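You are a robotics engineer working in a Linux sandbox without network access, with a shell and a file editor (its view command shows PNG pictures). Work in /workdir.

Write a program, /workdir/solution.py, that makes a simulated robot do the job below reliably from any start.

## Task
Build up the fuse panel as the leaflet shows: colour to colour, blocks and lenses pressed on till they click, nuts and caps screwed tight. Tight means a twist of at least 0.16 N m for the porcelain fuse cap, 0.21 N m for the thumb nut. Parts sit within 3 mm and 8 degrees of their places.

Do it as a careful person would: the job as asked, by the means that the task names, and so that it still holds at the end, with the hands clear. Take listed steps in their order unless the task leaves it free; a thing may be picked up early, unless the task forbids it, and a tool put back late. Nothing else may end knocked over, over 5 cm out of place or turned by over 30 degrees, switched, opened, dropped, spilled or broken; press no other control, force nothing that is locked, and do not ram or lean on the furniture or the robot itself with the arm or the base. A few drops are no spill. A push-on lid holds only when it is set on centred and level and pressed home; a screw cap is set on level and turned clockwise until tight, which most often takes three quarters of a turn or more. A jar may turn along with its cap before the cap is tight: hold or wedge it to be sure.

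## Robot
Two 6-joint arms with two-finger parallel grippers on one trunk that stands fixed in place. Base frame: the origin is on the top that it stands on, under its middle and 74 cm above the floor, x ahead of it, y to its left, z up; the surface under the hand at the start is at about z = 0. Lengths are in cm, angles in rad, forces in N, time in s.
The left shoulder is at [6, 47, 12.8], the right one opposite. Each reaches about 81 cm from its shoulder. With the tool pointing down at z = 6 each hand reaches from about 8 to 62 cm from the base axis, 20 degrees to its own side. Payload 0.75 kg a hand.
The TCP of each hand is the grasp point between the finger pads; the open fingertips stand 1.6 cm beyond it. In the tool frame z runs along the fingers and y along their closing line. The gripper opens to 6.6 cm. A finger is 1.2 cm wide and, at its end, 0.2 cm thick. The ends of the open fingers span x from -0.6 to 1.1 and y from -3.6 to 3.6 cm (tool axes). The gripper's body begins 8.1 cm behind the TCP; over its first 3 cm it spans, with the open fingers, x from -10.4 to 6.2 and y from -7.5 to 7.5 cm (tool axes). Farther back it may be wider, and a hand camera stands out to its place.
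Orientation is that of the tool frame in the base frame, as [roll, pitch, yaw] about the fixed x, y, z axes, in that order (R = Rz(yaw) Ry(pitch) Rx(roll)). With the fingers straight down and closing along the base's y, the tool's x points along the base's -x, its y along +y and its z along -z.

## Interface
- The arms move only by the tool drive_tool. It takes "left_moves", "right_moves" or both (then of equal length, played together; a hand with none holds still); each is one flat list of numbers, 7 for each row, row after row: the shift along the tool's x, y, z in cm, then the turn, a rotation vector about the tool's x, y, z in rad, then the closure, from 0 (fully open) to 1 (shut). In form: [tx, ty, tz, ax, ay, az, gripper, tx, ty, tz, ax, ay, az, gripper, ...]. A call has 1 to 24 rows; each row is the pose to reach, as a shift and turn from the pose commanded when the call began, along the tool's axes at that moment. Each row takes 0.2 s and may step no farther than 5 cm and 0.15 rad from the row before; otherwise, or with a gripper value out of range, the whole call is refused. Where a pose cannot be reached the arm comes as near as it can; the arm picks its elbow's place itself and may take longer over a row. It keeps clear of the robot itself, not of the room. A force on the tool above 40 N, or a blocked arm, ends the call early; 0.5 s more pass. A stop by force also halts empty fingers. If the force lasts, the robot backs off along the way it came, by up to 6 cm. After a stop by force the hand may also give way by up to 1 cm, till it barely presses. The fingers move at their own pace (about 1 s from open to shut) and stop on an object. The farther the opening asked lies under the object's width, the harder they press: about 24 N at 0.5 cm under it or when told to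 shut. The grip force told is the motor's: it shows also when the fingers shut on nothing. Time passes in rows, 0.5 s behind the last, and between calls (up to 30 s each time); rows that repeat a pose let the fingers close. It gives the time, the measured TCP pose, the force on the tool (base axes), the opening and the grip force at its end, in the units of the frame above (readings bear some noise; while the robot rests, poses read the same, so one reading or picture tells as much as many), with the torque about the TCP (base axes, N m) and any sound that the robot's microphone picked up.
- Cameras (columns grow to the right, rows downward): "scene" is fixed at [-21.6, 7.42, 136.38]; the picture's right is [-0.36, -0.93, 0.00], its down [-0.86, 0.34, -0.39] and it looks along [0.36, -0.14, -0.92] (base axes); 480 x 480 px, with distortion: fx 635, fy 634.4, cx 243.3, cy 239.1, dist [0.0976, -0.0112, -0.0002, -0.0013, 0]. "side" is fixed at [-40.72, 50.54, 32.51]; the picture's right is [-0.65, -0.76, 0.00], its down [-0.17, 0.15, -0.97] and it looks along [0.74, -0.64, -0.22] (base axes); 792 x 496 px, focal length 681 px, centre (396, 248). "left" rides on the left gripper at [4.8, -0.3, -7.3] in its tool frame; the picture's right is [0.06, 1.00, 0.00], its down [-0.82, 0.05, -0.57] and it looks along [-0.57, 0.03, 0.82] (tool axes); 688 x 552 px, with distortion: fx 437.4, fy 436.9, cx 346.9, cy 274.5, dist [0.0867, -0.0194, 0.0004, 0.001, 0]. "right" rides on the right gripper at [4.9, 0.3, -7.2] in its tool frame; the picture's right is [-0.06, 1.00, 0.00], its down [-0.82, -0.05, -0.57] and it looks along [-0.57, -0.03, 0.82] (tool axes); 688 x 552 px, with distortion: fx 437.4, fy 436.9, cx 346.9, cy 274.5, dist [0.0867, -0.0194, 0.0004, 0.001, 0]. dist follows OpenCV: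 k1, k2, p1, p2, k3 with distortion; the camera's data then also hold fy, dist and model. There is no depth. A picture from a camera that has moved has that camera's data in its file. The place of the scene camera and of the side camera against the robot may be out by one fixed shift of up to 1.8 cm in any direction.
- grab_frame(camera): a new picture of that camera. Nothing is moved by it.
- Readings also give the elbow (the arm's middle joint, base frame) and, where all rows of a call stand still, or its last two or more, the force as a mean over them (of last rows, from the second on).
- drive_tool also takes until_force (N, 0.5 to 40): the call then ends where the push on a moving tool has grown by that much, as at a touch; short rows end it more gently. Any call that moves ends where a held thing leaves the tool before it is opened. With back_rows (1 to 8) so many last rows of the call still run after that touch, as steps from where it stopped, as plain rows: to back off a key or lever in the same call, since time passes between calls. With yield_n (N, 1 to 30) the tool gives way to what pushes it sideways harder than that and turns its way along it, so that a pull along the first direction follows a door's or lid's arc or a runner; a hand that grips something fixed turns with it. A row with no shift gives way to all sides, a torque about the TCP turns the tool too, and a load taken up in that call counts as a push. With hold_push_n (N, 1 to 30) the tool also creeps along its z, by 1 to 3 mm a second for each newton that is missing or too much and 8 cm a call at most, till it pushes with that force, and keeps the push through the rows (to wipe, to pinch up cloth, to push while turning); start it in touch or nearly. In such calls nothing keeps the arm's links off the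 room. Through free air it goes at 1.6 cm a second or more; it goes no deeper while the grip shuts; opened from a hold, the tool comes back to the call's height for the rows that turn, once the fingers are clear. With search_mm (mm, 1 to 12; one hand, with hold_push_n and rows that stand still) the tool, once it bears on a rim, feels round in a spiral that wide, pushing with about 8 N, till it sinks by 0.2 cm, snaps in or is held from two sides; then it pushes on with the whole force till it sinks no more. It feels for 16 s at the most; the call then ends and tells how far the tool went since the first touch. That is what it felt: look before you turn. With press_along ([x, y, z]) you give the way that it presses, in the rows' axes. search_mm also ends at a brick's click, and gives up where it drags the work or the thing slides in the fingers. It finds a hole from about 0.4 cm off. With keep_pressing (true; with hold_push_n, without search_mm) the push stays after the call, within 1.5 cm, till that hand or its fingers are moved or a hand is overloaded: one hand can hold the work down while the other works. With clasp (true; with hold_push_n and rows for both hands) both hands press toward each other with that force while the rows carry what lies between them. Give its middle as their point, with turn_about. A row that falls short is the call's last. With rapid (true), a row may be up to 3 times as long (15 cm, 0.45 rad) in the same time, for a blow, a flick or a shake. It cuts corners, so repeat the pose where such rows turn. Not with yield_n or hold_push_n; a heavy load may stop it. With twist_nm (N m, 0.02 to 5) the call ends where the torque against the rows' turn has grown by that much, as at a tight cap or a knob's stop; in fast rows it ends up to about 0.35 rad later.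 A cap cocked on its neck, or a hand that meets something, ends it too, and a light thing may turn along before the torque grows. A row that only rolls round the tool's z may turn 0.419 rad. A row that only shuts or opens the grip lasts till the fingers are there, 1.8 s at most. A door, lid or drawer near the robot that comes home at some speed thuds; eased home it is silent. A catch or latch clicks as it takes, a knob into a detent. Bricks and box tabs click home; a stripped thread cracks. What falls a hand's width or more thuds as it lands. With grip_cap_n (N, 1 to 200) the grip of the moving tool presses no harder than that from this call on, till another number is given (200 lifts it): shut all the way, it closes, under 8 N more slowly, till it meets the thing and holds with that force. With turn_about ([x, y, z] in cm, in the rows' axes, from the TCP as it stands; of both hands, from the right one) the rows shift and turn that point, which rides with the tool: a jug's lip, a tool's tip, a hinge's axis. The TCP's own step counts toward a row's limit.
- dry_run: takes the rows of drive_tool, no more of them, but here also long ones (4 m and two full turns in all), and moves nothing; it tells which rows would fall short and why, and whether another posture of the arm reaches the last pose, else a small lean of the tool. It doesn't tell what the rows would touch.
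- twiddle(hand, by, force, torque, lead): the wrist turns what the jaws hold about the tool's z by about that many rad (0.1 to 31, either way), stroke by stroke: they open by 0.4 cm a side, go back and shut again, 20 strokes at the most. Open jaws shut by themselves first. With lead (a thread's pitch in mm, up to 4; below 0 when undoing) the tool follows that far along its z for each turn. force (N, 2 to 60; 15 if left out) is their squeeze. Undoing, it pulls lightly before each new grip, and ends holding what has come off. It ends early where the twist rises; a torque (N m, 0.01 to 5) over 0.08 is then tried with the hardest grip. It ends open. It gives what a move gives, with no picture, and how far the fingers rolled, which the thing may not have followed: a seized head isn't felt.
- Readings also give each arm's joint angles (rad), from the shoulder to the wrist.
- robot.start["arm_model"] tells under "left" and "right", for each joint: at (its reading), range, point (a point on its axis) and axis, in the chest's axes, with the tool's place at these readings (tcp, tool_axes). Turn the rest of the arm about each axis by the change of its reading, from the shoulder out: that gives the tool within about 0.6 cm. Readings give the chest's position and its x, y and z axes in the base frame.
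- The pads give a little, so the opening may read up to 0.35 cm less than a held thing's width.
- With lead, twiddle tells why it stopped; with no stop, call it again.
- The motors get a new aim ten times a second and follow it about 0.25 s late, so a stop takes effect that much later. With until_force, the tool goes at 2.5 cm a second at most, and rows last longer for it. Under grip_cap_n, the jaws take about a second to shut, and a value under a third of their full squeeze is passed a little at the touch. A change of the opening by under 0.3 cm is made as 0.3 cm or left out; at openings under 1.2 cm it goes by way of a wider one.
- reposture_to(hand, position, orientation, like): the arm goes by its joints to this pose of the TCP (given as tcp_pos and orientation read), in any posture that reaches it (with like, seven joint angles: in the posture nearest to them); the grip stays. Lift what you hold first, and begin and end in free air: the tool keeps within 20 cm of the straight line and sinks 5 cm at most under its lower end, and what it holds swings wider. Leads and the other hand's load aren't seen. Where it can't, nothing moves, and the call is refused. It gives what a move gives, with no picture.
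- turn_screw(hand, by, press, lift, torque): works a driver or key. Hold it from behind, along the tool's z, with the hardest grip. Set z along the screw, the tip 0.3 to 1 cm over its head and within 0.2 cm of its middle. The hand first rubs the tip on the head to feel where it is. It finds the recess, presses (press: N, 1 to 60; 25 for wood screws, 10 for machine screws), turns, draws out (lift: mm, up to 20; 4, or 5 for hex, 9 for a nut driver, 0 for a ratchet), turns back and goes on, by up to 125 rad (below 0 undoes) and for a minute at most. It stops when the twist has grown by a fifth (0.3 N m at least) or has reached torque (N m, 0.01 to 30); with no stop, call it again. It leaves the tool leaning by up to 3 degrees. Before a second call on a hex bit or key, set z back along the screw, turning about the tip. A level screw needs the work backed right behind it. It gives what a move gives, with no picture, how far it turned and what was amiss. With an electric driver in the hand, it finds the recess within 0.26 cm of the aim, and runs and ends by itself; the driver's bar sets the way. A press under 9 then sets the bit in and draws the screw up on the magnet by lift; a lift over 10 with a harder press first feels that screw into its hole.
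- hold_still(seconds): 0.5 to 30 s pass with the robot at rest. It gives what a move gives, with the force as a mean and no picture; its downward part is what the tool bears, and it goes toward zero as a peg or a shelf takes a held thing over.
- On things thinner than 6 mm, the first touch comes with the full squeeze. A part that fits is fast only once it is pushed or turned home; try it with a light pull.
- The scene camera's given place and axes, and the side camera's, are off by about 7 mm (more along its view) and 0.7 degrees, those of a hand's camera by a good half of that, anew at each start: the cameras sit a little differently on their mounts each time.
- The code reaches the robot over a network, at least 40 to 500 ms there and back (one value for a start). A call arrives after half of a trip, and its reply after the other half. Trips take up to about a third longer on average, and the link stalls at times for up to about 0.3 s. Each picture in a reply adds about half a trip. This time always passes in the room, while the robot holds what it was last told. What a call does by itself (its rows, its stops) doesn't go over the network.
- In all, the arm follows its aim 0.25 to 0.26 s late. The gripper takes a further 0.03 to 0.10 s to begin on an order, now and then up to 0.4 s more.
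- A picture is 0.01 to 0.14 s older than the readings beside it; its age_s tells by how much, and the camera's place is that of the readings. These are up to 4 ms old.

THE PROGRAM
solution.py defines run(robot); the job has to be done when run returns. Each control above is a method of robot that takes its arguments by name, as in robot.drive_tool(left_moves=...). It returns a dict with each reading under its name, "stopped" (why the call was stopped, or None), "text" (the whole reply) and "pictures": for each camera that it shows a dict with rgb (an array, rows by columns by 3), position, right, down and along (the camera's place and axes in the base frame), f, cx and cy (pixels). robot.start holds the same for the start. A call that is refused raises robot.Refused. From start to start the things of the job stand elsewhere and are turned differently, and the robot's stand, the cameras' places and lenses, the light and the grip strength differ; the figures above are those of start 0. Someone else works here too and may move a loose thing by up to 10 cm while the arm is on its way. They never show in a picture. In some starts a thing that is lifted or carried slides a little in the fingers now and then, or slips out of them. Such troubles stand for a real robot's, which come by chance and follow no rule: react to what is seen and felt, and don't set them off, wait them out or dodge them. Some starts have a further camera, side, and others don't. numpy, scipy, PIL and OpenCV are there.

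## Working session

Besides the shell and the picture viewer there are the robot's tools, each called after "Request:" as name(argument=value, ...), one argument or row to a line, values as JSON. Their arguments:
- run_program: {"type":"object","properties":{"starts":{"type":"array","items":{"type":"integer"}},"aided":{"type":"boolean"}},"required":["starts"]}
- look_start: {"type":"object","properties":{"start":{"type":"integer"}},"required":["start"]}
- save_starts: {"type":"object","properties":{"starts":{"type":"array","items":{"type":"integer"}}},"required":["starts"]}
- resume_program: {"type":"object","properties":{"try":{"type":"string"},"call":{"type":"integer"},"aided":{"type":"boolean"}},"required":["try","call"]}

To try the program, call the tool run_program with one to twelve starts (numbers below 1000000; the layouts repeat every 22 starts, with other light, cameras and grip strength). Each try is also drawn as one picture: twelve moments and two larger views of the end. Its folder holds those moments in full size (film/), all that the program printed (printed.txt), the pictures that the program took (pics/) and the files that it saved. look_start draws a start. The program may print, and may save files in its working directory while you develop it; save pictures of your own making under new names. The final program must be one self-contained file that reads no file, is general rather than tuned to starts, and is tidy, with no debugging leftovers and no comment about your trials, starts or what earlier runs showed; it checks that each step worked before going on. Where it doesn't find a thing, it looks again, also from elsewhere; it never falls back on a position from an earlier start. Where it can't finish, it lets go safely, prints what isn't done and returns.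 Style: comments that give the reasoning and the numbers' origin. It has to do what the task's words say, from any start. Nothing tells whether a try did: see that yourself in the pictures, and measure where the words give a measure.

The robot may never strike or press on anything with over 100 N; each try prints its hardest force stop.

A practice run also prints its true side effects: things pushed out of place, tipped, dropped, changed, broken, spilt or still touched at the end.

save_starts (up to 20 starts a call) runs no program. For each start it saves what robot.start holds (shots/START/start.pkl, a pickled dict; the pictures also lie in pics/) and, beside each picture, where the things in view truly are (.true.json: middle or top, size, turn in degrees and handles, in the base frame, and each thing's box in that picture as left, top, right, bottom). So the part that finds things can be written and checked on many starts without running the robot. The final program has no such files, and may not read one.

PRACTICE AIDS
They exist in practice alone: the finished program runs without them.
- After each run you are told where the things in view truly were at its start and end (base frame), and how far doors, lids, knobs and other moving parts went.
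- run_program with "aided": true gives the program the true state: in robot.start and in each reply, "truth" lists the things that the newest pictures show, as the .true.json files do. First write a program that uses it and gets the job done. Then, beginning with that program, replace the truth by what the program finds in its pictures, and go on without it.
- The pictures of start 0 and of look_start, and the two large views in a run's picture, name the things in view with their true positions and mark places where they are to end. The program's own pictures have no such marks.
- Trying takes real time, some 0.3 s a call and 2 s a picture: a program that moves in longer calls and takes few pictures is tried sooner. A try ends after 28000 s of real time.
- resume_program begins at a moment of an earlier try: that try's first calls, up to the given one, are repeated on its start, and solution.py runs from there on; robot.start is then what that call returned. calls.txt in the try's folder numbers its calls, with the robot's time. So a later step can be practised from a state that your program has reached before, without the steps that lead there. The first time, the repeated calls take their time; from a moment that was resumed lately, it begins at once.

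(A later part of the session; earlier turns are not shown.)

```bash
cd /workdir; cat src/s3_vision.py
```

```text
# ------------------------------------------------------------------ vision
# Things are located by drawing their model into the picture and moving it
# until its outlines lie on colour edges.

# Typical colours, once a picture is balanced so that the table reads as listed.
COLOURS = dict(table=(150, 150, 112), board=(86, 61, 46), white=(200, 185, 154),
               brass=(160, 115, 45), red=(170, 48, 38), green=(68, 130, 62), blue=(58, 82, 135),
               orange=(215, 100, 12), black=(30, 24, 19), bulb=(182, 167, 131),
               steel=(140, 126, 100), grey=(155, 145, 128), glare=(245, 240, 195), any=(0, 0, 0))
# Upright walls get about half the light of the faces on top.
COLOURS.update({'dark ' + name: tuple(.55 * np.array(COLOURS[name]))
                for name in ('red', 'green', 'blue', 'brass', 'grey')})
COLOURS['dark white'] = (160, 147, 120)
COLOUR_INDEX = {name: i for i, name in enumerate(COLOURS)}
ANY, GLARE = COLOUR_INDEX['any'], COLOUR_INDEX['glare']


def hues(rgb):
    """Greenness and warmth: colour ratios that do not change with the brightness."""
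    r, g, b = np.moveaxis(np.log(rgb + np.float32(4)), -1, 0)
    return g - (r + b) / 2, (r - b) / 2


def white_balance(views):
    """Gains that give the table, the one pale green surface in these views, its listed colour."""
    rgb = np.concatenate([view.rgb[::6, ::6][~view.hidden[::6, ::6]] for view in views])
    green, warm = hues(rgb)
    table = (green > .07) & (green < .2) & (abs(warm - .11) < .17) & (rgb[:, 1] > 50)
    return (COLOURS['table'] / np.median(rgb[table], axis=0)).astype(np.float32)


def classify(rgb):
    """Name each pixel of a balanced picture by the index of a colour."""
    green, warm = hues(rgb)         # both are 0.14 for the table
    red = warm - green              # log of R / G
    bright = rgb[..., 1]
    rules = (('black', rgb.max(-1) < 38),
             ('blue', warm < -.08),
             ('green', (red < -.14) & (green > .22)),
             ('orange', (red > .55) & (green > .03) & (warm > .75)),
             ('red', (red > .55) & (green < -.13)),
             ('brass', (warm > .36) & (green > .17)),
             ('glare', (bright > 225) & (warm > .17)),
             ('table', (abs(green - .15) < .055) & (abs(warm - .14) < .13)),
             ('white', (abs(green - .04) < .06) & (abs(warm - .11) < .17) & (bright > 70)))
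    return np.select([rule for _, rule in rules], [COLOUR_INDEX[name] for name, _ in rules],
                     ANY).astype(np.uint8)


def tint(rgb):
    """Two hue coordinates and a brightness, scaled so that 1 is a clear difference."""
    total = rgb.sum(-1, keepdims=True) + 30
    return np.concatenate([(rgb[..., :1] - rgb[..., 1:2]) / total * 10,
                           (rgb[..., 2:] - rgb[..., 1:2]) / total * 10, np.log(total) * 1.2], -1)


TINTS = tint(np.array(list(COLOURS.values()), np.float32))


@lru_cache(maxsize=2)
def straightening(size, f, fy, cx, cy, distortion):
    lens = np.array([[f, 0, cx], [0, fy, cy], [0, 0, 1]])
    ideal = np.array([[f, 0, cx], [0, f, cy], [0, 0, 1]])
    return cv2.initUndistortRectifyMap(lens, np.array(distortion), None, ideal, size, cv2.CV_32FC1)


def camera_pose(picture):
    return pose(np.array([picture[k] for k in ('right', 'down', 'along')]).T, picture['position'])


class View:
    """A hand camera's picture, freed of distortion, with the arm's readings at the time."""

    def __init__(self, arm, picture):
        self.arm, self.read, self.joints, self.width = arm, arm.read, arm.joints, arm.width
        self.f, self.centre = picture['f'], np.array([picture['cx'], picture['cy']])
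        self.size = picture['rgb'].shape[1::-1]
        maps = straightening(self.size, self.f, picture.get('fy', self.f), *self.centre,
                             tuple(picture.get('dist', np.zeros(5))))
        rgb = cv2.remap(picture['rgb'], *maps, cv2.INTER_CUBIC, borderMode=cv2.BORDER_REPLICATE)
        self.rgb = cv2.GaussianBlur(rgb, (0, 0), .7)
        self.rim = (np.minimum(*maps) < 1) | (maps[0] > self.size[0] - 2) | (maps[1] > self.size[1] - 2)
        self.refresh()

    def refresh(self):
        """Work out the camera's place and what the fingers hide from the arm's calibration."""
        self.tool = self.arm.corrected(self.read, self.joints)
        self.camera = self.tool @ self.arm.mount
        self.gain, self.known_classes = self.arm.gain, None
        hidden = self.rim.astype(np.uint8)
        for hull in finger_screens(self.width):
            uv = self.pixels(apply(inv(self.arm.mount), hull))
            cv2.fillConvexPoly(hidden, cv2.convexHull(np.round(uv).astype(np.int32)), 1)
        margin = 7 if self.arm.calibrated else 41
        self.hidden = cv2.dilate(hidden, np.ones((margin, margin), np.uint8)) > 0

    @property
    def classes(self):
        if self.known_classes is None:
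            self.known_classes = classify(self.rgb * self.gain)
        return self.known_classes

    def shows(self, *colours):
        return np.isin(self.classes, [COLOUR_INDEX[name] for name in colours]) & ~self.hidden

    def window(self, point, radius):
        """The part of the view round a point in the room, which is quicker to work on."""
        seen = apply(inv(self.camera), point)
        half = radius * self.f * norm(seen) / max(seen[2], 1) ** 2 + 12
        uv = self.pixels(seen)
        u0, v0 = np.clip(uv - half, 0, np.array(self.size) - 12).astype(int)
        u1, v1 = np.clip(uv + half, [u0 + 12, v0 + 12], self.size).astype(int)
        part = copy(self)
        part.centre, part.size = self.centre - [u0, v0], (u1 - u0, v1 - v0)
        part.rgb, part.rim, part.hidden, part.known_classes = (
            None if picture is None else picture[v0:v1, u0:u1]
            for picture in (self.rgb, self.rim, self.hidden, self.known_classes))
        return part

    def pixels(self, in_camera):
        return in_camera[..., :2] / np.maximum(in_camera[..., 2:], .5) * self.f + self.centre

    def project(self, points):
        return self.pixels(apply(inv(self.camera), points))

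    def inside(self, uv, margin=0):
        return ((uv >= margin) & (uv <= np.array(self.size) - 1 - margin)).all(-1)

    def sees(self, points):
        uv = self.project(np.atleast_2d(points))
        ok = self.inside(uv)
        u, v = np.round(uv[ok]).astype(int).T
        ok[ok] = ~self.hidden[v, u]
        return ok

    def ground(self, uv, z):
        """Where the rays through the pixels uv meet the height z."""
        uv = np.asarray(uv, float)
        rays = np.concatenate([(uv - self.centre) / self.f, np.ones_like(uv[..., :1])], -1)
        rays = rays @ self.camera[:3, :3].T
        eye = self.camera[:3, 3]
        return eye + rays * (z - eye[2]) / np.minimum(rays[..., 2:], -1e-3)

    def sample(self, uv):
        uv = uv.astype(np.float32)
        return self.gain * cv2.remap(self.rgb, uv[..., 0], uv[..., 1], cv2.INTER_LINEAR,
                                     borderMode=cv2.BORDER_REPLICATE)


def paint(view, model, to_camera):
    """Draw the shapes back to front: the picture of their indices, and their silhouettes."""
    eye = inv(to_camera)[:3, 3]

    def nearness(i):
        points = model[i].points
        low, high = points.min(0), points.max(0)
        return (model[i].layer, -round(norm((low + high)[:2] / 2 - eye[:2]), 2),
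                -max(low[2] - eye[2], eye[2] - high[2], 0), i)

    labels = np.full(view.size[::-1], -1, np.int16)
    silhouettes = []
    for i in sorted(range(len(model)), key=nearness):
        shape = model[i]
        if shape.facing is not None and (eye - shape.points[0]) @ shape.facing <= 0:
            continue
        points = apply(to_camera, shape.points)
        uv = view.pixels(points)
        if points[:, 2].min() < 1 or (uv.max(0) < 0).any() or (uv.min(0) > view.size).any():
            continue
        hull = cv2.convexHull(uv.astype(np.float32), returnPoints=False)[:, 0]
        cv2.fillConvexPoly(labels, np.round(uv[hull] * 16).astype(np.int32), i, shift=4)
        hull = np.r_[hull, hull[0]]
        silhouettes.append((i, shape.points[hull], uv[hull], points[hull, 2]))
    return labels, silhouettes


# Sample points on a model's visible outlines, with the colours expected on both sides.
Outline = namedtuple('Outline', 'points uv normals inner outer glossy')


def outline(view, model, to_camera, behind='table', spacing=6., hidden=None):
    labels, silhouettes = paint(view, model, to_camera)
    if not silhouettes:
        return None
    rank = np.full(len(model) + 1, -1)
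    points, normals, shape = [], [], []
    for order, (i, corners, uv, depth) in enumerate(silhouettes):
        rank[i] = order
        edges = np.diff(uv, axis=0)
        lengths = np.hypot(*edges.T) + 1e-9
        ends = np.r_[0, np.cumsum(lengths)]
        along = np.arange(spacing / 2, ends[-1], spacing)
        k = np.searchsorted(ends, along) - 1
        part = (along - ends[k]) / lengths[k]
        part = (part * depth[k] / (part * depth[k] + (1 - part) * depth[k + 1]))[:, None]
        points.append(corners[k] * (1 - part) + corners[k + 1] * part)
        normals.append(edges[k, ::-1] * [1, -1] / lengths[k, None])
        shape.append(np.full(len(k), i))
    points, normals, shape = map(np.concatenate, (points, normals, shape))
    uv = view.pixels(apply(to_camera, points))
    ok = view.inside(uv, 4) & (points[:, 2] > np.array([s.foot for s in model])[shape])
    points, normals, shape, uv = points[ok], normals[ok], shape[ok], uv[ok]

    def beside(picture, distance):
        u, v = np.round(uv + distance * normals).astype(int).T
        return picture[v, u]

    colour = np.array([COLOUR_INDEX[s.colour] for s in model] + [COLOUR_INDEX[behind]])
    beyond = beside(labels, 2.5)
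    inner, outer = colour[shape], colour[beyond]
    ok = (beside(labels, -2) == shape) & (rank[beyond] < rank[shape])
    ok &= (inner != outer) & (inner != ANY) & ~beside(view.hidden if hidden is None else hidden, 0)
    if ok.sum() < 10:
        return None
    glossy = np.array([s.glossy for s in model] + [False])[[shape, beyond],]
    return Outline(points[ok], uv[ok], normals[ok], inner[ok], outer[ok], glossy[:, ok])


def edge_scores(view, line, reach):
    """For each sample, how well each place along its normal looks like the expected edge."""
    steps = np.arange(-reach - 3, reach + 4)
    places = line.uv[:, None] + steps[:, None] * line.normals[:, None]
    aside = 1.2 * line.normals[:, None, ::-1] * [1, -1]
    profile = (view.sample(places + aside) + view.sample(places - aside)) / 2
    tints = tint(profile)
    inner, outer = (tints[:, :-6] + tints[:, 1:-5]) / 2, (tints[:, 6:] + tints[:, 5:-1]) / 2
    slope = norm(profile[:, 2:] - profile[:, :-2], axis=2)
    before, here, after = slope[:, 1:-3], slope[:, 2:-2], slope[:, 3:-1]
    summit = np.clip((before - after) / (2 * np.minimum(before - 2 * here + after, -1e-3)), -.5, .5)
    unknown = (line.outer == ANY)[:, None]

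    def likeness(inner_colour, outer_colour):
        want_inner, want_outer = TINTS[inner_colour][:, None], TINTS[outer_colour][:, None]
        miss_inner = ((inner - want_inner) ** 2).sum(2)
        miss_outer = np.where(unknown, .5, ((outer - want_outer) ** 2).sum(2))
        change = np.where(unknown[..., None], outer - inner, want_outer - want_inner)
        contrast = ((outer - inner) * change).sum(2) / ((change ** 2).sum(2) + 1e-2)
        return np.clip(2 * contrast, 0, 1) / (1 + miss_inner / 1.5) / (1 + miss_outer / 1.5)

    score = likeness(line.inner, line.outer)
    if line.glossy.any():
        glaring = np.where(line.glossy, GLARE, [line.inner, line.outer])
        score = np.maximum(score, .6 * likeness(*glaring))
    return score * here / (here + 8) * ((here >= before) & (here > after)), steps[3:-3] + summit


def sensitivity(view, camera, T, line):
    """Each sample's place along its normal (px), and its change per step of the pose T."""
    levers = line.points @ T[:3, :3].T
    seen = apply(inv(camera), levers + T[:3, 3])
    depth = seen[:, 2:]
    pull = np.c_[line.normals, -(line.normals * seen[:, :2]).sum(1, keepdims=True) / depth]
    pull = (pull * view.f / depth) @ camera[:3, :3].T
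    return (view.pixels(seen) * line.normals).sum(1), np.c_[pull, np.cross(levers, pull)]


# quality: the share of the outline that lies on a fitting edge, 0.75 to 0.9 at best.
# information: the inverse covariance of the pose that the edges alone give.
Fit = namedtuple('Fit', 'pose quality count information')


def fit(view, model, guess, spread, reaches=(24, 10, 4), camera=None, start=None, **drawing):
    """Fit a model's pose to the picture, drawn toward the guess as its spread says."""
    camera = view.camera if camera is None else camera
    prior = np.diag(1 / np.square(spread))
    T = guess if start is None else start
    for reach in reaches:
        line = outline(view, model, inv(camera) @ T, **drawing)
        if line is None:
            return Fit(T, 0., 0, np.zeros((6, 6)))
        score, offset = edge_scores(view, line, reach)
        best = np.argsort(-score, 1)[:, :3]
        score = np.take_along_axis(score, best, 1)
        edges = (line.uv * line.normals).sum(1)[:, None] + np.take_along_axis(offset, best, 1)
        # Each sample weighs its three best edges; the tolerance narrows as the model settles.
        for tolerance in np.geomspace(reach / 2, max(reach / 10, .7), 7):
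            places, J = sensitivity(view, camera, T, line)
            miss = edges - places[:, None]
            weights = score * np.exp(-miss ** 2 / (2 * tolerance ** 2))
            weights /= weights.sum(1, keepdims=True) + .08
            information = J.T @ (J * weights.sum(1, keepdims=True)) / (2 * tolerance) ** 2
            gradient = J.T @ (weights * miss).sum(1) / (2 * tolerance) ** 2
            T = nudged(T, np.linalg.solve(information + prior,
                                          gradient + prior @ difference(guess, T)))
    return Fit(T, weights.sum(1).mean(), len(weights), information)


def scan(view, model, guess, span, camera=None, **drawing):
    """The best pose on a grid of +-span (three of its six are not 0), as a start for fit."""
    camera = view.camera if camera is None else camera
    line = outline(view, model, inv(camera) @ guess, spacing=10, **drawing)
    if line is None:
        return guess
    J = sensitivity(view, camera, guess, line)[1].astype(np.float32)
    counts = np.minimum(span * np.sqrt((J ** 2).mean(0)) / 2, 14).astype(int)
    ticks = [np.linspace(-s, s, 2 * n + 1) if n else [0] for s, n in zip(span, counts)]
    steps = np.stack(np.meshgrid(*ticks), -1).reshape(-1, 6).astype(np.float32)
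    reach = 80
    score = edge_scores(view, line, reach)[0].astype(np.float32)
    score = cv2.blur(cv2.dilate(score, np.ones((1, 5), np.uint8)), (5, 1))
    score[:, [0, -1]] = 0
    total = sum(row[np.clip(steps @ pull + reach + .5, 0, 2 * reach).astype(int)]
                for row, pull in zip(score, J))
    return nudged(guess, steps[total.argmax()])


PLAIN = ('white', 'brass', 'red', 'green', 'blue', 'orange')


def agreement(view, model, T):
    """How well the model's coloured areas match the picture (0 to 1), and the share in sight."""
    labels = paint(view, model, inv(view.camera) @ T)[0]
    names = [s.colour.removeprefix('dark ') for s in model]
    wanted = np.array([COLOUR_INDEX[n] if n in PLAIN else ANY for n in names] + [ANY])
    # Walls mirror the table at a glancing view, so they count for less.
    weight = np.array([(.3 if s.colour != n else 1.) * (n in PLAIN) for s, n in zip(model, names)]
                      + [0.], np.float32)[labels]
    body, seen = labels >= 0, ~view.hidden
    if not (body & seen).any():
        return 0., 0.
    classes = view.classes
    hits = np.where(classes == wanted[labels], 1., .6 * (classes == GLARE))
    distance = cv2.distanceTransform((~body).astype(np.uint8), cv2.DIST_L2, 3)
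    near = (distance > 1.5) & (distance < .7 * view.f / norm(T[:3, 3] - view.camera[:3, 3]))
    spill = np.isin(classes[near & seen], wanted[wanted != ANY]).sum()
    points = np.concatenate([s.points for s in model])[::5]
    return ((hits * weight)[seen].sum() / (weight[seen].sum() + spill + 1),
            view.sees(apply(T, points)).mean())
```

```bash
cd /workdir; cat src/s4_arm.py
```

```text
# -------------------------------------------------------------------- arms

# Friction holds each joint until the command leads it by about this much (rad).
DEAD_BAND = np.array([.0055, .008, .009, .0022, .0022, .007])
FULL_WIDTH = 6.6
SHOULDERS = {'left': np.array([6., 47., 12.8]), 'right': np.array([6., -47., 12.8])}


def read_pose(reply, hand):
    roll, pitch, yaw = reply[hand + '_orientation']
    return pose(rot_z(yaw) @ rot_y(pitch) @ rot_x(roll), reply[hand + '_tcp_pos'])


class Arm:
    """One arm, addressed by true poses: it allows for the readings' errors and for friction."""

    def __init__(self, robot, hand):
        self.robot, self.hand = robot, hand
        self.shoulder = SHOULDERS[hand]
        self.signs = np.array([-1, 1, 1, -1, 1, -1]) if hand == 'left' else np.ones(6)
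        self.take(robot.start)
        self.given_mount = inv(self.read) @ camera_pose(robot.start['pictures'][hand])
        self.mount = self.given_mount
        self.offset, self.flex = np.zeros(6), np.zeros(6)
        self.gain = np.ones(3, np.float32)
        self.fingers, self.sightings, self.calibrated = None, [], False
        self.play = np.zeros(6)         # how far the command leads each joint
        self.opening = FULL_WIDTH       # the opening last asked for

    def take(self, reply):
        self.reply = reply
        self.read = read_pose(reply, self.hand)
        self.joints = np.delete(reply[self.hand + '_joint angles'], 2) * self.signs
        self.width = reply[self.hand + '_width']

    def error(self, q):
        """By how much the true joint angles exceed the readings."""
        return self.offset + self.flex * weight_torque(self.shoulder, q)

    def corrected(self, read, joints):
        return (read @ inv(forward(self.shoulder, joints))
                @ forward(self.shoulder, joints + self.error(joints)))

    @property
    def tool(self):
        return self.corrected(self.read, self.joints)

    @property
    def posture(self):
        q = inverse(self.shoulder, self.tool)
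        return self.joints + self.error(self.joints) if q is None else q

    def solve(self, T):
        """The true joint angles for a tool pose, or None if it is out of range."""
        q = inverse(self.shoulder, T)
        if q is None:
            return None
        reading = q - self.offset
        return q if (reading > JOINT_LOW).all() and (reading < JOINT_HIGH).all() else None

    def look(self):
        picture = self.robot.grab_frame(camera=self.hand)['pictures'][self.hand]
        return View(self, picture)

    def rows(self, start, commands):
        """Rows for drive_tool through the commanded joint angles."""
        origin = inv(forward(self.shoulder, start))
        rows = []
        for q in commands:
            step = origin @ forward(self.shoulder, q)
            rows += [*step[:3, 3], *rotvec(step[:3, :3]), 1 - self.opening / FULL_WIDTH]
        return {self.hand + '_moves': [float(number) for number in rows]}

    def strides(self, path):
        """Each step of a joint path in rows: a row may go 5 cm and turn 0.15 rad."""
        poses = [forward(self.shoulder, q) for q in path]
        steps = np.array([difference(b, a) for a, b in zip(poses, poses[1:])])
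        return np.maximum(norm(steps[:, :3], axis=1) / 4.8, norm(steps[:, 3:], axis=1) / .144)

    def follow(self, path, speed=.85, **options):
        """Go through true joint angles at a share of the top speed, easing in and out."""
        here, play = self.posture, self.play
        path = np.array([here, *path])
        distance = np.r_[0, np.cumsum(self.strides(path) + 1e-6)]
        count = int(distance[-1] / speed + min(1.5, 4 * distance[-1])) + 1
        ramp = np.minimum(np.minimum(np.arange(count) + 1, np.arange(count, 0, -1) * .8), 2)
        marks = np.cumsum(ramp) / ramp.sum() * distance[-1]
        stations = np.array([np.interp(marks, distance, joint) for joint in path.T]).T
        commands = [here - self.error(here) + play]
        turning_point = here
        for q in stations:
            # The command leads each joint by its dead band, the way it has to go.
            moving = abs(q - turning_point) > .0006
            play = np.where(moving, DEAD_BAND * np.sign(q - turning_point), play)
            turning_point = np.where(moving, q, turning_point)
            command = q - self.error(q) + play
            pieces = int(self.strides([commands[-1], command])[0]) + 1
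            commands += list(np.linspace(commands[-1], command, pieces + 1)[1:])
        # At most 20 rows a call keep its whole turn under half a revolution.
        for first in range(0, len(commands) - 1, 20):
            rows = self.rows(commands[first], commands[first + 1:first + 21])
            self.take(self.robot.drive_tool(**rows, **options))
            if self.reply['stopped']:
                break
        # After a short move, what a joint fell short by still lies in its play.
        small = abs(path - here).max(0) < .03
        self.play = np.clip(play + small * (path[-1] - self.posture), -DEAD_BAND, DEAD_BAND)
        return self.reply

    def line(self, start, end):
        """Joint angles along the straight line between two poses, or None if out of range."""
        step = difference(end, start)
        count = int(max(norm(step[:3]), 15 * norm(step[3:]))) + 1
        path = [self.solve(nudged(start, step * (i + 1) / count)) for i in range(count)]
        return None if any(q is None for q in path) else path

    def slide(self, T, speed=.5, **options):
        path = self.line(self.tool, T)
        if path is None:
            raise Trouble(f'the {self.hand} arm cannot reach that far')
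        return self.follow(path, speed, **options)

    def settle(self, T, point=np.zeros(3), tolerance=.03, tries=5):
        """Bring a point that rides on the tool to where the tool pose T puts it.

        The big joints stick and slip by a millimetre or so; the last of the
        sideways error is taken out with the wrist, which tilts the tool by 0.3
        degrees for each millimetre.
        """
        for _ in range(tries):
            tool = self.tool
            miss = np.r_[apply(T, point) - apply(tool, point), difference(T, tool)[3:]]
            if norm(miss[:3]) > .25 or norm(miss[3:]) > .03:
                self.slide(T)
            elif norm(miss[:2]) > tolerance or abs(miss[5]) > tolerance / 5:
                q = self.posture
                J = jacobian(self.shoulder, q, apply(tool, point))[[0, 1, 5], 3:]
                self.follow([q + np.r_[0, 0, 0, np.linalg.solve(J, miss[[0, 1, 5]])]])
            else:
                break

    def set_opening(self, opening, **options):
        self.opening = float(np.clip(opening, 0, FULL_WIDTH))
        rows = self.rows(self.joints, [self.joints])
        self.take(self.robot.drive_tool(**rows, **options))

    def find_fingers(self, views):
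        """Where the open fingers truly are, in the tool's frame that the given mount implies."""
        view = copy(views[0])
        view.rgb = np.mean([v.rgb for v in views], axis=0).astype(np.uint8)     # blurs all else
        model = finger_shapes(view.width)
        drawing = dict(camera=self.given_mount, behind='any', hidden=view.rim)
        start = np.eye(4)
        for span in (1.1, .6):
            start = scan(view, model, start, span * np.array([1, 1, 1, 0, 0, 0]), **drawing)
        return fit(view, model, np.eye(4), [.5] * 3 + [.006] * 3, (10, 6, 4, 3), start=start,
                   spacing=4, **drawing)

    def note_panel(self, view, found):
        """Keep a sighting of the panel for the calibration."""
        # The arm's own scatter, 0.3 mm and 0.1 degrees at the hand, as it shows at the panel.
        lever = np.eye(6)
        lever[:3, 3:] = np.cross(np.eye(3), found.pose[:3, 3] - view.tool[:3, 3]).T
        scatter = lever @ np.diag(np.square([.03] * 3 + [.002] * 3)) @ lever.T
        self.sightings.append((view.read, view.joints, view.camera, found.pose,
                               whitening(found.information, scatter)))

    def misses(self, x, panel):
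        """Adopt the calibration x; how far the fingers and the panel then are from their pictures.

        x holds the joints' offsets, their flex per N m and the mount's error,
        in units of their usual spread.
        """
        self.offset = x[:6] * [.02, .02, .02, .05, .05, .05]
        self.flex = [0, 0, .0008, -.0055, -.006, 0] + x[6:12] * [0, .0005, .001, .002, .002, 0]
        self.mount = nudged(self.given_mount, x[12:] * [.4, .4, .4, .01, .01, .01])
        weight = whitening(self.fingers.information, np.diag(np.square([.015] * 3 + [.002] * 3)))
        rows = [weight @ difference(self.given_mount @ inv(self.mount), self.fingers.pose)]
        for read, joints, assumed, seen, weight in self.sightings:
            camera = self.corrected(read, joints) @ self.mount
            rows.append(weight @ difference(assumed @ inv(camera) @ panel, seen))
        return np.concatenate(rows)


def whitening(information, scatter):
    covariance = np.linalg.inv(information + 1e-3 * np.eye(6)) + scatter
    return np.linalg.cholesky(np.linalg.inv(covariance)).T


def calibrate(arms, guess):
    """Calibrate the arms so that all their sightings show one panel, flat on the table."""
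    def panel(x):
        return nudged(guess, x[:6] * [3, 3, .02, .001, .001, .2])

    def misses(x):
        own = x[6:].reshape(-1, 18)
        return np.concatenate([x] + [arm.misses(y, panel(x)) for arm, y in zip(arms, own)])

    x = least_squares(misses, np.zeros(6 + 18 * len(arms)), loss='soft_l1', f_scale=2,
                      max_nfev=15).x
    misses(x)
    for arm in arms:
        arm.calibrated = True
    return panel(x)
```

```bash
cd /workdir; cat src/s5_parts.py src/s6_scene.py
```

```text
# ------------------------------------------------------------------- parts

# width: between the fingers when it is built in. waist: height of the middle
# of its coloured area, where it is also held when it is only moved.
Kind = namedtuple('Kind', 'width height waist')
KINDS = {'block': Kind(1.47, 2.04, 1.02), 'ring': Kind(2.5, 1.78, 1.),
         'cartridge': Kind(2.1, 4.8, 3.2), 'nut': Kind(2.92, 1.5, .85),
         'lens': Kind(2.06, 2.08, 1.), 'cap': Kind(4.14, 5.8, 3.6), 'cover': Kind(.8, RIB_TOP, 0.)}
# Which parts a patch of each colour may belong to. Caps come first, since
# their brass collars would pass for nuts.
SEEDS = {'white': ('cap',), 'red': ('ring', 'cartridge'), 'green': ('ring', 'cartridge', 'block'),
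         'blue': ('ring', 'cartridge', 'block'), 'orange': ('lens',), 'brass': ('nut',)}
ON_TABLE = (1., 1., .03, .004, .004, .3)        # spread of a pose that rests on the table
ROUGHLY = (3., 3., 3., .1, .1, .1)              # the same, seen by an arm not yet calibrated


@dataclass(eq=False)
class Part:
    kind: str
    colour: str
    pose: np.ndarray
    score: float = 0.       # how well it matched its best picture: 0.8 and more when sure
    distance: float = 30.   # from where that was taken
    screws: float = 0.      # a block's: evidence that its screws are where its pose says

    def __str__(self):
        return f'{self.colour} {self.kind}'

    @property
    def model(self):
        return part_model(self.kind, self.colour)

    @property
    def points(self):
        return apply(self.pose, np.concatenate([shape.points for shape in self.model]))

    @property
    def waist(self):
        return apply(self.pose, [0, 0, KINDS[self.kind].waist])

    @property
    def footprint(self):
        return cv2.convexHull(self.points[:, :2].astype(np.float32))

    @property
    def upright(self):
        return self.pose[2, 2] > .9

    @property
    def trust(self):
        """Ranks rival readings of one thing.

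        From afar a squat part may seem to lie on its side, and a cap explains
        more of a picture than the nut that its collar resembles.
        """
        unlikely = not self.upright and self.kind in ('ring', 'nut', 'lens')
        return self.score - self.distance * (.01 + .004 * unlikely) + .15 * (self.kind == 'cap')

    def resting(self, R, x, y):
        """This part turned to R and lying on the table, with its waist above (x, y)."""
        part = replace(self, pose=pose(R))
        part.pose[:3, 3] = [x, y, 0] - np.r_[part.waist[:2], part.points[:, 2].min()]
        return part


def rests(kind):
    """The ways that a part can lie on a table, as lists of rotations 30 degrees apart."""
    def headings(R, count):
        return [rot_z(k * np.pi / 6) @ R for k in range(count)]

    if kind == 'block':     # which face bears the screws is settled afterwards
        return [headings(np.eye(3), 6), headings(rot_y(np.pi / 2), 12),
                headings(rot_x(np.pi / 2), 12)]
    ways = [[np.eye(3)], headings(rot_y(np.pi / 2), 12)]
    return ways + [[rot_x(np.pi)]] if kind in ('cap', 'lens') else ways


def screw_evidence(view, block):
    """Above 0 if the view shows that the block's screws are where its pose says, else below."""
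    evidence = 0.
    for side in (1, -1):
        spots = apply(block.pose, [[0, y, 1.02 + side * 1.05] for y in (-1.45, -.48, .48, 1.45)])
        sight = view.camera[:3, 3] - spots.mean(0)
        facing = side * block.pose[:3, 2] @ sight / norm(sight)
        uv = view.project(spots[view.sees(spots)])
        if facing < .2 or len(uv) < 2:
            continue
        around = np.mgrid[-2:3, -2:3].reshape(2, -1).T * 20 / norm(sight)
        green, warm = hues(view.sample(uv[:, None] + around))
        brass = ((warm - green > .05) & (warm > .2)).any(1).mean()
        evidence += side * (2 * brass - 1) * min(facing * 60 / norm(sight), 2)
    return evidence


def with_screws(block, evidence):
    """The block, turned over if that is what the evidence says."""
    over = shift(z=KINDS['block'].height) @ pose(rot_y(np.pi)) if evidence < 0 else np.eye(4)
    return replace(block, pose=block.pose @ over, screws=abs(evidence))


def measure(view, part, reaches=(10, 4)):
    """The part with its pose on the table refined and scored in this view."""
    window = view.window(part.waist, KINDS[part.kind].height / 2 + 2.6)
    found = fit(window, part.model, part.pose, ON_TABLE, reaches, spacing=4)
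    part = replace(part, pose=found.pose, distance=norm(part.waist - view.camera[:3, 3]))
    if part.kind == 'block':
        part = with_screws(part, screw_evidence(window, part))
    match, in_sight = agreement(window, part.model, part.pose)
    return replace(part, score=np.sqrt(match * min(found.quality / .7, 1)) * min(in_sight + .3, 1))


def lined_up(view, part, middle):
    """The part shifted so that one of its own patches of colour lies round the pixel middle."""
    labels = paint(view, part.model, inv(view.camera) @ part.pose)[0]
    coloured = np.array([shape.colour.endswith(part.colour) for shape in part.model] + [False])
    stats, middles = cv2.connectedComponentsWithStats(coloured[labels].astype(np.uint8))[2:]
    height = part.waist[2]
    return [replace(part, pose=shift(*view.ground(middle, height) - view.ground(own, height))
                    @ part.pose)
            for own, area in zip(middles[1:], stats[1:, cv2.CC_STAT_AREA]) if area > 12]


def identify(view, colour, middle):
    """The part and pose that best explain the patch of colour round the pixel middle."""
    def match(part):
        return agreement(view, part.model, part.pose)[0]

    place = view.ground(middle, 1.5)
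    view = view.window(place, 6)
    middle = view.project(place)
    options = []
    for kind in SEEDS[colour]:
        for way in rests(kind):
            tries = [Part(kind, colour, np.eye(4)).resting(R, 0, 0) for R in way]
            under = view.ground(middle, tries[0].waist[2])
            best = max((replace(part, pose=shift(*under[:2]) @ part.pose) for part in tries),
                       key=match)
            options.append(max([best] + lined_up(view, best, middle), key=match))
    options = sorted(((match(part), part) for part in options), key=lambda entry: -entry[0])
    measured = [measure(view, part, (16, 8, 4)) for share, part in options[:3]
                if share > max(.25, .7 * options[0][0])]
    return max(measured, key=lambda part: part.trust, default=None)


def patches(view, colour, smallest=.4, largest=40.):
    """The patches of a colour whose area (cm2) is in range: their middle pixels, largest first."""
    mask = view.shows(*((colour, 'glare') if colour == 'brass' else (colour,))).astype(np.uint8)
    mask = cv2.morphologyEx(mask, cv2.MORPH_OPEN, np.ones((3, 3), np.uint8))
    count, labels, stats, middles = cv2.connectedComponentsWithStats(mask)
    found = []
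    for i in 1 + np.argsort(-stats[1:, cv2.CC_STAT_AREA]):
        scale = norm(view.ground(middles[i], 1.5) - view.camera[:3, 3]) / view.f
        if smallest < stats[i, cv2.CC_STAT_AREA] * scale ** 2 < largest and scale * view.f < 62:
            found.append(middles[i])
    return found


def on_open_table(view, middle):
    """Whether the table shows round this pixel, as it does not round a printed or fixed thing."""
    circle = lathe([(2.6, 0), (3.4, 0)], *view.ground(middle, 1.)[:2], sides=16)
    u, v = np.round(view.project(circle[view.sees(circle)])).astype(int).T
    return len(u) > 8 and (view.classes[v, u] == COLOUR_INDEX['table']).mean() > .4


def silhouette(view, points):
    """The pixels that the hull of these points covers."""
    mask = np.zeros(view.size[::-1], np.uint8)
    seen = apply(inv(view.camera), points)
    if seen[:, 2].max() > 1:
        hull = cv2.convexHull(np.round(view.pixels(seen)).astype(np.int32))
        cv2.fillConvexPoly(mask, hull, 1)
    return mask > 0


def vanished(view, part):
    """Whether the view shows bare table where the part was."""
    if view.sees(part.points[::5]).mean() < .5 or norm(part.waist - view.camera[:3, 3]) > 45:
        return False
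    window = view.window(part.waist, 15 if part.kind == 'cover' else 5)
    place = silhouette(window, part.points) & ~window.hidden
    return place.sum() > 50 and window.shows('table')[place].mean() > .8


def find_plate(view, model, height, spread):
    """Fit the panel or the cover, starting from any two of its three coloured marks."""
    marks = {colour: [view.ground(middle, height) for middle in patches(view, colour, .5, 12)]
             for colour in SOCKETS}
    guesses = []
    for first, second in combinations(SOCKETS, 2):
        a, b = np.array([[*SOCKETS[colour], height] for colour in (first, second)])
        for p, q in product(marks[first], marks[second]):
            if abs(norm(q - p) / norm(b - a) - 1) < .2:
                R = rot_z(np.arctan2(*(q - p)[1::-1]) - np.arctan2(*(b - a)[1::-1]))
                guess = pose(R, (p + q) / 2 - R @ (a + b) / 2)
                if all(norm(difference(guess, other) * [1, 1, 1, 9, 9, 9]) > 1.5
                       for other in guesses):
                    guesses.append(guess)
    span = np.array([1.5, 1.5, 0, 0, 0, .12])
    fits = [fit(view, model, guess, spread, start=scan(view, model, guess, span))
            for guess in guesses]
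    return max((found for found in fits if found.quality > .6 and found.count > 100),
               key=lambda found: found.quality * found.count, default=None)


# ------------------------------------------------------------------- scene
# What stands on the table is kept as a list of known things, and as a map of
# the places where the table was seen and where something else was.

CELL, CORNER, GRID = .25, np.array([-20., -75.]), (380, 560)
GRID_X, GRID_Y = np.mgrid[:GRID[0], :GRID[1]].astype(np.float32) * CELL + CORNER[:, None, None]
CLUTTER = 7.        # assumed height of anything unknown that is not the leaflet


def cells(points):
    index = np.clip((points[..., :2] - CORNER) / CELL + .5, 0, np.array(GRID) - 1).astype(int)
    return index[..., 0], index[..., 1]


def round_kernel(radius):
    return cv2.getStructuringElement(cv2.MORPH_ELLIPSE, (2 * round(radius / CELL) + 1,) * 2)


def morph(mask, operation, radius):
    return cv2.morphologyEx(mask.astype(np.uint8), operation, round_kernel(radius)) > 0


def robot_hulls():
    """The trunk's foot, its mast, which leans backward, and the arms' bases and shoulders."""
    hulls = [lathe([(5., 6.)]), lathe([(3.4, 11.)])]
    hulls += [lathe([(2.3, 15 + 2.2 * back)], -back) for back in range(0, 20, 2)]
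    for x, y, _ in SHOULDERS.values():
        hulls += [lathe([(radius, top)], x, y) for radius, top in ((10, 2), (7.5, 8.5), (5, 16))]
    return hulls


class Scene:
    def __init__(self):
        self.panel = None
        self.built = []         # parts in place, with poses in the panel's frame
        self.loose = []
        # How many views showed each cell as table, as a known thing, as paper, as anything else.
        self.votes = np.zeros((4, *GRID), np.int16)

    def hulls(self, without=None):
        """The convex pieces of all known things, as points in the base frame."""
        things = [(part.model, part.pose) for part in self.loose if part is not without]
        things += [] if self.panel is None else [(panel_model(self.built), self.panel)]
        return [apply(T, shape.points) for model, T in things for shape in model]

    def covered(self, view, least_score):
        """The pixels that the panel and the well-matched parts account for."""
        mask = np.zeros(view.size[::-1], bool)
        for part in self.loose:
            if part.score > least_score or part.kind == 'cover':
                mask |= silhouette(view, part.points)
        if self.panel is not None:
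            points = np.concatenate([shape.points for shape in panel_model(self.built)])
            mask |= silhouette(view, apply(self.panel, points))
        return mask

    def add(self, part):
        """Take a part into the list, unless a better reading of the same thing is there."""
        rivals = [other for other in self.loose
                  if cv2.intersectConvexConvex(part.footprint, other.footprint)[0] > .2]
        if any(rival.kind == 'cover' for rival in rivals):
            return
        best = max([part] + rivals, key=lambda rival: rival.trust)
        if best.kind == 'block':
            best = with_screws(best, sum(rival.screws * (rival.pose[:3, 2] @ best.pose[:3, 2])
                                         for rival in [part] + rivals))
        self.loose = [other for other in self.loose if other not in rivals] + [best]

    def look_for_cover(self, view):
        found = find_plate(view, part_model('cover', 'grey'), PLATE, ON_TABLE)
        if found is not None:
            cover = Part('cover', 'grey', found.pose, found.quality,
                         norm(found.pose[:3, 3] - view.camera[:3, 3]))
            covers = [part for part in self.loose if part.kind == 'cover']
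            self.loose = [part for part in self.loose if part not in covers]
            self.loose.append(max([cover] + covers, key=lambda part: part.trust))

    def look_for_parts(self, view):
        self.loose = [part for part in self.loose if not vanished(view, part)]
        for colour in SEEDS:
            # A block is read again and again, since few views show its screws.
            covered = self.covered(view, .75)
            for block in self.loose:
                if block.kind == 'block' and block.screws < 2:
                    covered &= ~silhouette(view, block.points)
            for middle in patches(view, colour, 3. if colour == 'white' else .4):
                if not covered[int(middle[1]), int(middle[0])] and on_open_table(view, middle):
                    part = identify(view, colour, middle)
                    if part is not None and part.score > .55:
                        self.add(part)

    def chart(self, view):
        """Enter what the view shows on the table into the map."""
        known = cv2.dilate(self.covered(view, .6).astype(np.uint8), np.ones((15, 15), np.uint8))
        table = cv2.erode(view.shows('table').astype(np.uint8), np.ones((3, 3), np.uint8))
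        kinds = np.select([view.hidden, table > 0, known > 0, view.shows('white')], [0, 1, 2, 3], 4)
        seen = apply(inv(view.camera), np.stack([GRID_X, GRID_Y, 0 * GRID_X], -1))
        uv = view.pixels(seen).astype(np.float32)
        kinds = cv2.remap(kinds.astype(np.uint8), uv[..., 0], uv[..., 1], cv2.INTER_NEAREST)
        kinds[(seen[..., 2] < 5) | (norm(seen, axis=2) > 62)] = 0
        self.votes += kinds == np.arange(1, 5)[:, None, None]

    def observe(self, view):
        self.look_for_parts(view)
        self.chart(view)

    def unknown_heights(self):
        table, known, paper, other = self.votes
        unseen = self.votes.sum(0) == 0
        free = morph(table > 0, cv2.MORPH_OPEN, .5) | (known > paper + other)
        doubt = morph(~free, cv2.MORPH_OPEN, .5)
        # The leaflet stands at the far side, 26 cm high, and leans back by about 20 degrees.
        leaflet = doubt & (GRID_X > 42) & ((paper > other) | unseen & (GRID_X > 45))
        leaflet = morph(morph(leaflet, cv2.MORPH_CLOSE, 3), cv2.MORPH_OPEN, 2.5) & doubt
        slope = np.minimum(np.cumsum(leaflet, axis=0) * CELL * 3, 27)
        return np.maximum(slope, CLUTTER * doubt).astype(np.float32)

    def known_heights(self, without=None):
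        heights = np.zeros(GRID, np.float32)
        for points in sorted(self.hulls(without) + robot_hulls(), key=lambda p: p[:, 2].max()):
            corners = np.round((points[:, 1::-1] - CORNER[::-1]) / CELL * 16).astype(np.int32)
            cv2.fillConvexPoly(heights, cv2.convexHull(corners), points[:, 2].max(), shift=4)
        return heights
```

```bash
cd /workdir; cat src/s7_motion.py
```

```text
# ------------------------------------------------------------------ motion
# The arm is a cloud of points that has to stay above a map of heights. So
# the way straight up from a free pose is always free.

PAD, TIP = .37, 1.6         # the middle of the fingertips' edge, in the tool's x and z


def lattice(x, y, z, step):
    ticks = [np.linspace(low, high, int((high - low) / step) + 2) for low, high in (x, y, z)]
    return np.stack(np.meshgrid(*ticks), -1).reshape(-1, 3)


@lru_cache(maxsize=None)
def hand_points(opening):
    """Points of the fingers, and of the rest of the hand, in the tool's frame."""
    fingers = [[x, side * (opening / 2 + out * (.13 + .46 * back)), TIP - back]
               for back in (0, .6, 1.3, 2.1, 3, 4, 5) for side in (-1, 1) for out in (0, 1)
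               for x in np.linspace(-.13 - .36 * back, .87 + .2 * back, 3)]
    half = opening / 2 + 4.3
    body = [lattice((-3, 2.6), (-half, half), (-8, -4.2), 2.4),     # the fingers' carriages
            lattice((-3.2, 3.2), (-7.7, 7.7), (-11, -8), 3.1),      # their rail
            lattice((3, 6.4), (-1.6, 1.6), (-10, -6.8), 3.5),       # the camera
            lattice((-10.4, -3), (-2.5, 2.5), (-14, -9.3), 2.6),    # a bracket opposite
            lattice((-3.5, 3.5), (-3.5, 3.5), (-23, -13), 3.6)]     # the wrist
    return np.array(fingers), np.concatenate(body)


def arm_points(arm, q, opening):
    """The same in the base frame, with the forearm's underside."""
    elbow, wrist, _, tool = links(arm.shoulder, q)
    fingers, body = hand_points(round(opening, 1))
    forearm = np.linspace(wrist, elbow, 7)[:, None] + [[3, 0, -3], [-3, 0, -3], [0, 3, -3], [0, -3, -3]]
    return apply(tool, fingers), np.r_[apply(tool, body), forearm.reshape(-1, 3)]


def sunk(points, heights):
    """How far the points reach into the heights; below 0 if they are clear."""
    return (heights[cells(points)] - points[:, 2]).max()


def attitude(heading, tilt=0., lean=0.):
    """A tool's rotation. Tilt swings the fingers toward the heading and lowers the camera."""
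    return rot_z(heading) @ rot_y(-tilt) @ rot_x(lean) @ DOWN


def outward(arm, point):
    """The level direction from the arm's shoulder to a point."""
    way = (point - arm.shoulder) * [1, 1, 0]
    return way / norm(way)


def bearing(arm, point):
    return np.arctan2(*outward(arm, point)[1::-1])


class Terrain:
    """The heights of all things, widened by several margins."""

    def __init__(self, scene, without=None):
        known, unknown = scene.known_heights(without), scene.unknown_heights()
        self.close = cv2.dilate(known, round_kernel(.25))
        self.near = cv2.dilate(known, round_kernel(.75))
        self.unknown = cv2.dilate(unknown, round_kernel(.5))
        self.wide = cv2.dilate(np.maximum(known, unknown), round_kernel(1.5))
        free = (np.maximum(known, unknown) == 0).astype(np.uint8)
        self.room = cv2.distanceTransform(free, cv2.DIST_L2, 5) * CELL

    def cost(self, arm, T, opening):
        """How awkward a pose is: under 1 is good, infinite is out of reach or in a known thing."""
        q = arm.solve(T)
        if q is None:
            return np.inf
        fingers, body = arm_points(arm, q, opening)
        if sunk(fingers, self.close) > -.1 or sunk(body, self.near) > -.6:
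            return np.inf
        margin = np.minimum(q - JOINT_LOW, JOINT_HIGH - q)
        return ((np.maximum(1 - margin / .35, 0) ** 2).sum() * 2
                + min(max(sunk(fingers, self.near), 0), 1.5)
                + min(max(sunk(body, self.wide) + 1.5, 0), 4) * .5
                + max(sunk(np.r_[fingers, body], self.unknown), 0) * 2)

    def danger(self, arm, path, load):
        """How much of a joint path passes within 1.5 cm of something."""
        total = 0.
        for q in path:
            points = [*arm_points(arm, q, arm.width), apply(forward(arm.shoulder, q), load)]
            total += min(max(sunk(np.concatenate(points), self.wide) + 1.5, 0), 4)
        return total

    def route(self, arm, goal, load=np.zeros((0, 3))):
        """A joint path up, across and down to the goal that keeps clear, or most nearly so."""
        def ascent(q, height):
            path, T = [q], forward(arm.shoulder, q)
            # Where the arm cannot rise straight, it draws toward the middle of its reach.
            way = outward(arm, T[:3, 3]) * np.sign(35 - norm((T[:3, 3] - arm.shoulder)[:2]))
            while T[2, 3] < height - .01:
                rise = min(1.5, height - T[2, 3]) * Z
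                steps = (shift(*rise + aside * way) @ T for aside in (0, .5, 1, 2))
                T = next((step for step in steps if arm.solve(step) is not None), None)
                if T is None:
                    break
                path.append(arm.solve(T))
            return path

        def between(a, b):
            return list(np.linspace(a, b, int(2 * arm.strides([a, (a + b) / 2, b]).sum()) + 2)[1:])

        if arm.solve(goal) is None:
            raise Trouble(f'the {arm.hand} arm cannot reach that far')
        options = []
        for detour, height in product(range(5), (0, 8, 10.5, 13, 16, 20, 25)):
            up, down = ascent(arm.posture, height), ascent(arm.solve(goal), height)
            stops = [up[-1], down[-1]]
            if detour:
                middle = forward(arm.shoulder, np.mean(stops, axis=0))
                inward = -outward(arm, middle[:3, 3])
                aside = (8 * inward, 8 * X, 16 * inward, 15 * X)[detour - 1]
                stops.insert(1, arm.solve(shift(*aside) @ middle))
                if stops[1] is None:
                    continue
            across = [q for a, b in zip(stops, stops[1:]) for q in between(a, b)]
            danger = self.danger(arm, [up[-1]] + across, load)
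            options.append((danger + .02 * len(options), up[1:] + across + down[-2::-1]))
            if danger == 0:
                break
        return min(options, key=lambda option: option[0])[1]

    def viewpoint(self, arm, aim, distance, heading, tilt=0., lean=0.):
        """A roomy tool pose, near the attitude wished for, from which the camera faces aim."""
        options = sorted(product(np.arange(-3, 3.1, .25), (0, .25, .5), (.42, .6, .8), (0, 5, 10)),
                         key=lambda o: abs(o[0]) + 3 * o[1] + 3 * o[2] + .15 * o[3])
        for turn, more_tilt, angle, farther in options:
            # The fingers hide what lies more than 0.8 rad from their direction.
            R = attitude(heading + turn, tilt + more_tilt, lean)
            sight = R @ [-np.sin(angle), 0, np.cos(angle)]
            T = pose(R, aim - (distance + farther) * sight - R @ arm.mount[:3, 3])
            if (self.cost(arm, T, FULL_WIDTH) < 1.2 and norm((T[:3, 3] - arm.shoulder)[:2]) > 20
                    and sunk(np.concatenate(arm_points(arm, arm.solve(T), FULL_WIDTH)),
                             self.wide) < -2):
                return T
        return None


# ---------------------------------------------------------------- planning
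# A part is built in by the right hand, from straight above. One that lies on
# its side, or beyond that hand's reach, is first set down again: picked with
# the hand tilted one way and set down with it tilted the other way, it makes
# a quarter turn.

# How the right hand holds a part to build it in: the tips' height above its
# underside, and its axis in the tool's x (0 where the wrist has to turn it).
BUILD_GRIPS = {'block': (1., PAD), 'ring': (1.15, PAD), 'cartridge': (3., PAD), 'nut': (.35, 0.),
               'lens': (.6, PAD), 'cap': (3.6, 0.), 'cover': (.6, PAD)}
HEADINGS = np.radians(np.arange(0, 360, 15))
QUARTER = np.pi / 2
REGRIP_COST = 4.

# tool: the pose that holds the part. held: the part's pose in the tool's frame.
# span: its width between the fingers. back: how far short the hand stops to look at it.
Grip = namedtuple('Grip', 'arm tool held span opening back')
# target: the part as it is to be set down, or None if it can be built in.
Move = namedtuple('Move', 'cost grip target')


def grip_at(arm, part, tool):
    points = apply(inv(tool), part.points)
    span = KINDS['cover'].width if part.kind == 'cover' else np.ptp(points[:, 1])
    back = (part.points[:, 2].max() - apply(tool, TIP * Z)[2] + 1.5) / -tool[2, 2]
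    return Grip(arm, tool, inv(tool) @ part.pose, span, min(span + 1.8, FULL_WIDTH),
                np.clip(back, 4, 6.5))


def closing_headings(part):
    """The tool's headings at which the fingers meet two opposite sides of the part."""
    level = [axis for axis in part.pose[:3, :3].T if abs(axis[2]) < .5]
    if part.kind != 'block':
        if abs(part.pose[2, 2]) > .9:
            return HEADINGS
        level = [part.pose[:3, 2], np.cross(Z, part.pose[:3, 2])]
    return [np.arctan2(axis[1], axis[0]) + flip for axis in level for flip in (0, np.pi)]


class Planner:
    def __init__(self, scene, arms, part):
        self.left, self.right = arms['left'], arms['right']
        self.terrain = Terrain(scene, without=part)
        self.panel = scene.panel

    def grip_cost(self, grip):
        cost = self.terrain.cost(grip.arm, grip.tool, grip.opening)
        for step in (shift(z=-grip.back), shift(z=-grip.back / 2)):
            if cost < np.inf:
                cost = max(cost, self.terrain.cost(grip.arm, grip.tool @ step, grip.opening))
        liftable = cost < np.inf and grip.arm.solve(shift(z=5) @ grip.tool) is not None
        return cost if liftable else np.inf

    def to_build(self, part):
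        """The best grip for building the part in from where it is."""
        if not part.upright or norm((part.waist - self.right.shoulder)[:2]) > 60:
            return None
        tips, x = BUILD_GRIPS[part.kind]
        point = apply(part.pose, [0, RIB_Y * (part.kind == 'cover'), tips])
        headings = HEADINGS
        if part.kind in ('block', 'cover'):
            headings = yaw_of(part.pose) + QUARTER * (part.kind == 'block') + np.array([0, np.pi])
        moves = []
        for heading in headings:
            R = attitude(heading)
            grip = grip_at(self.right, part, pose(R, point - R @ [x, 0, TIP]))
            cost = self.grip_cost(grip) + .1 * abs(wrap(heading - bearing(self.right, point)))
            if part.kind == 'cover':
                on_panel = self.panel @ shift(z=SPACER_TOP + 4) @ inv(grip.held)
                cost += self.terrain.cost(self.right, on_panel, 1.)
            moves.append(Move(cost, grip, None))
        return cheapest(moves)

    def picks(self, part):
        """Ways to pick the part for setting it down again: (cost, grip, turn), the best first."""
        best = {}
        for arm, heading, turn in product((self.left, self.right), closing_headings(part),
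                                          (0, QUARTER, -QUARTER)):
            turning = rot(-turn * attitude(heading)[:, 1])
            if turn and (turning @ part.pose[:3, 2])[2] < part.pose[2, 2] + .5:
                continue
            waists = [part.waist[2], part.resting(turning @ part.pose[:3, :3], 0, 0).waist[2]]
            tilts = -np.sign(turn) * np.radians([35, 40, 45, 50, 55]) if turn else \
                np.radians([0, 20, -20, 35, -35])
            for tilt in tilts:
                # The fingertips' lower corner stays 0.3 cm above the table at both ends.
                both = np.array([tilt, tilt + turn])
                depth = np.clip(((waists - .5 * abs(np.sin(both)) - .3) / np.cos(both)).min(), .22, 1)
                R = attitude(heading, tilt)
                tool = pose(R, part.waist - R @ [PAD, 0, TIP - depth])
                if arm.solve(tool) is None:
                    continue
                grip = grip_at(arm, part, tool)
                cost = (self.grip_cost(grip) + (0 if turn else 1.5 * abs(tilt))
                        + 2 * max(grip.span - 4.8, 0))
                key = arm.hand, turn, tilt, round(grip.span)
                if cost < best.get(key, (np.inf,))[0]:
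                    best[key] = cost, grip, turn
        return sorted(best.values(), key=lambda pick: pick[0])

    def spots(self, part, arm, last):
        """Free places that the arm reaches, as (cost, x, y), the best first."""
        x, y, room = GRID_X[::10, ::10], GRID_Y[::10, ::10], self.terrain.room[::10, ::10]
        own, right = (np.hypot(x - a.shoulder[0], y - a.shoulder[1]) for a in (arm, self.right))
        cost = (.25 * np.maximum(8 - room, 0) + .015 * np.hypot(x - part.waist[0], y - part.waist[1])
                + .1 * np.maximum(own - 52, 0) + .1 * np.maximum(26 - own, 0)
                + (.12 if last else .03) * np.maximum(right - 50, 0))
        good = (room > KINDS[part.kind].height / 2 + 2) & (own < 67) & (own > 18) & (x > 2)
        if last:
            good &= right < 57
        return sorted(zip(cost[good], x[good], y[good]))[:45]

    def set_downs(self, part, grip, turn, last):
        """Ways to set the picked part down, as (cost, the part as it then stands)."""
        turned = part.resting(rot(-turn * grip.tool[:3, 1]) @ part.pose[:3, :3], 0, 0)
        for spot_cost, x, y in self.spots(part, grip.arm, last):
            options = []
            for heading in HEADINGS[::2]:
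                target = pose(rot_z(heading), (x, y, 0)) @ turned.pose
                cost = self.grip_cost(grip._replace(tool=target @ inv(grip.held)))
                if cost < 8:
                    options.append((spot_cost + cost, replace(part, pose=target)))
            options.sort(key=lambda option: option[0])
            yield from options[:1 if turned.upright and part.kind != 'block' else 3]

    def search(self, part, regrips):
        """The first move of a good plan with so many set-downs, with the whole plan's cost."""
        if regrips == 0:
            return self.to_build(part)
        picks = [(cost, grip, turn) for cost, grip, turn in self.picks(part)
                 if regrips > 1 or (rot(-turn * grip.tool[:3, 1]) @ part.pose[:3, 2])[2] > .9]
        best = None
        for pick_cost, grip, turn in picks[:8]:
            if best is not None and best.cost < pick_cost + 2:
                break
            options = islice(self.set_downs(part, grip, turn, regrips == 1), 8)
            for cost, target in sorted(options, key=lambda option: option[0])[:4 // regrips]:
                rest = self.search(target, regrips - 1)
                if rest is not None:
                    best = cheapest([best, Move(pick_cost + cost + rest.cost, grip, target)])
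        return best

    def plan(self, part):
        best = None
        for regrips in range(1 if part.kind == 'cover' else 4):
            if best is not None and best.cost < REGRIP_COST * regrips + 2:
                break
            move = self.search(part, regrips)
            best = cheapest([best, move and move._replace(cost=move.cost + REGRIP_COST * regrips)])
        return best


def cheapest(moves):
    return min((move for move in moves if move is not None and move.cost < np.inf),
               key=lambda move: move.cost, default=None)
```

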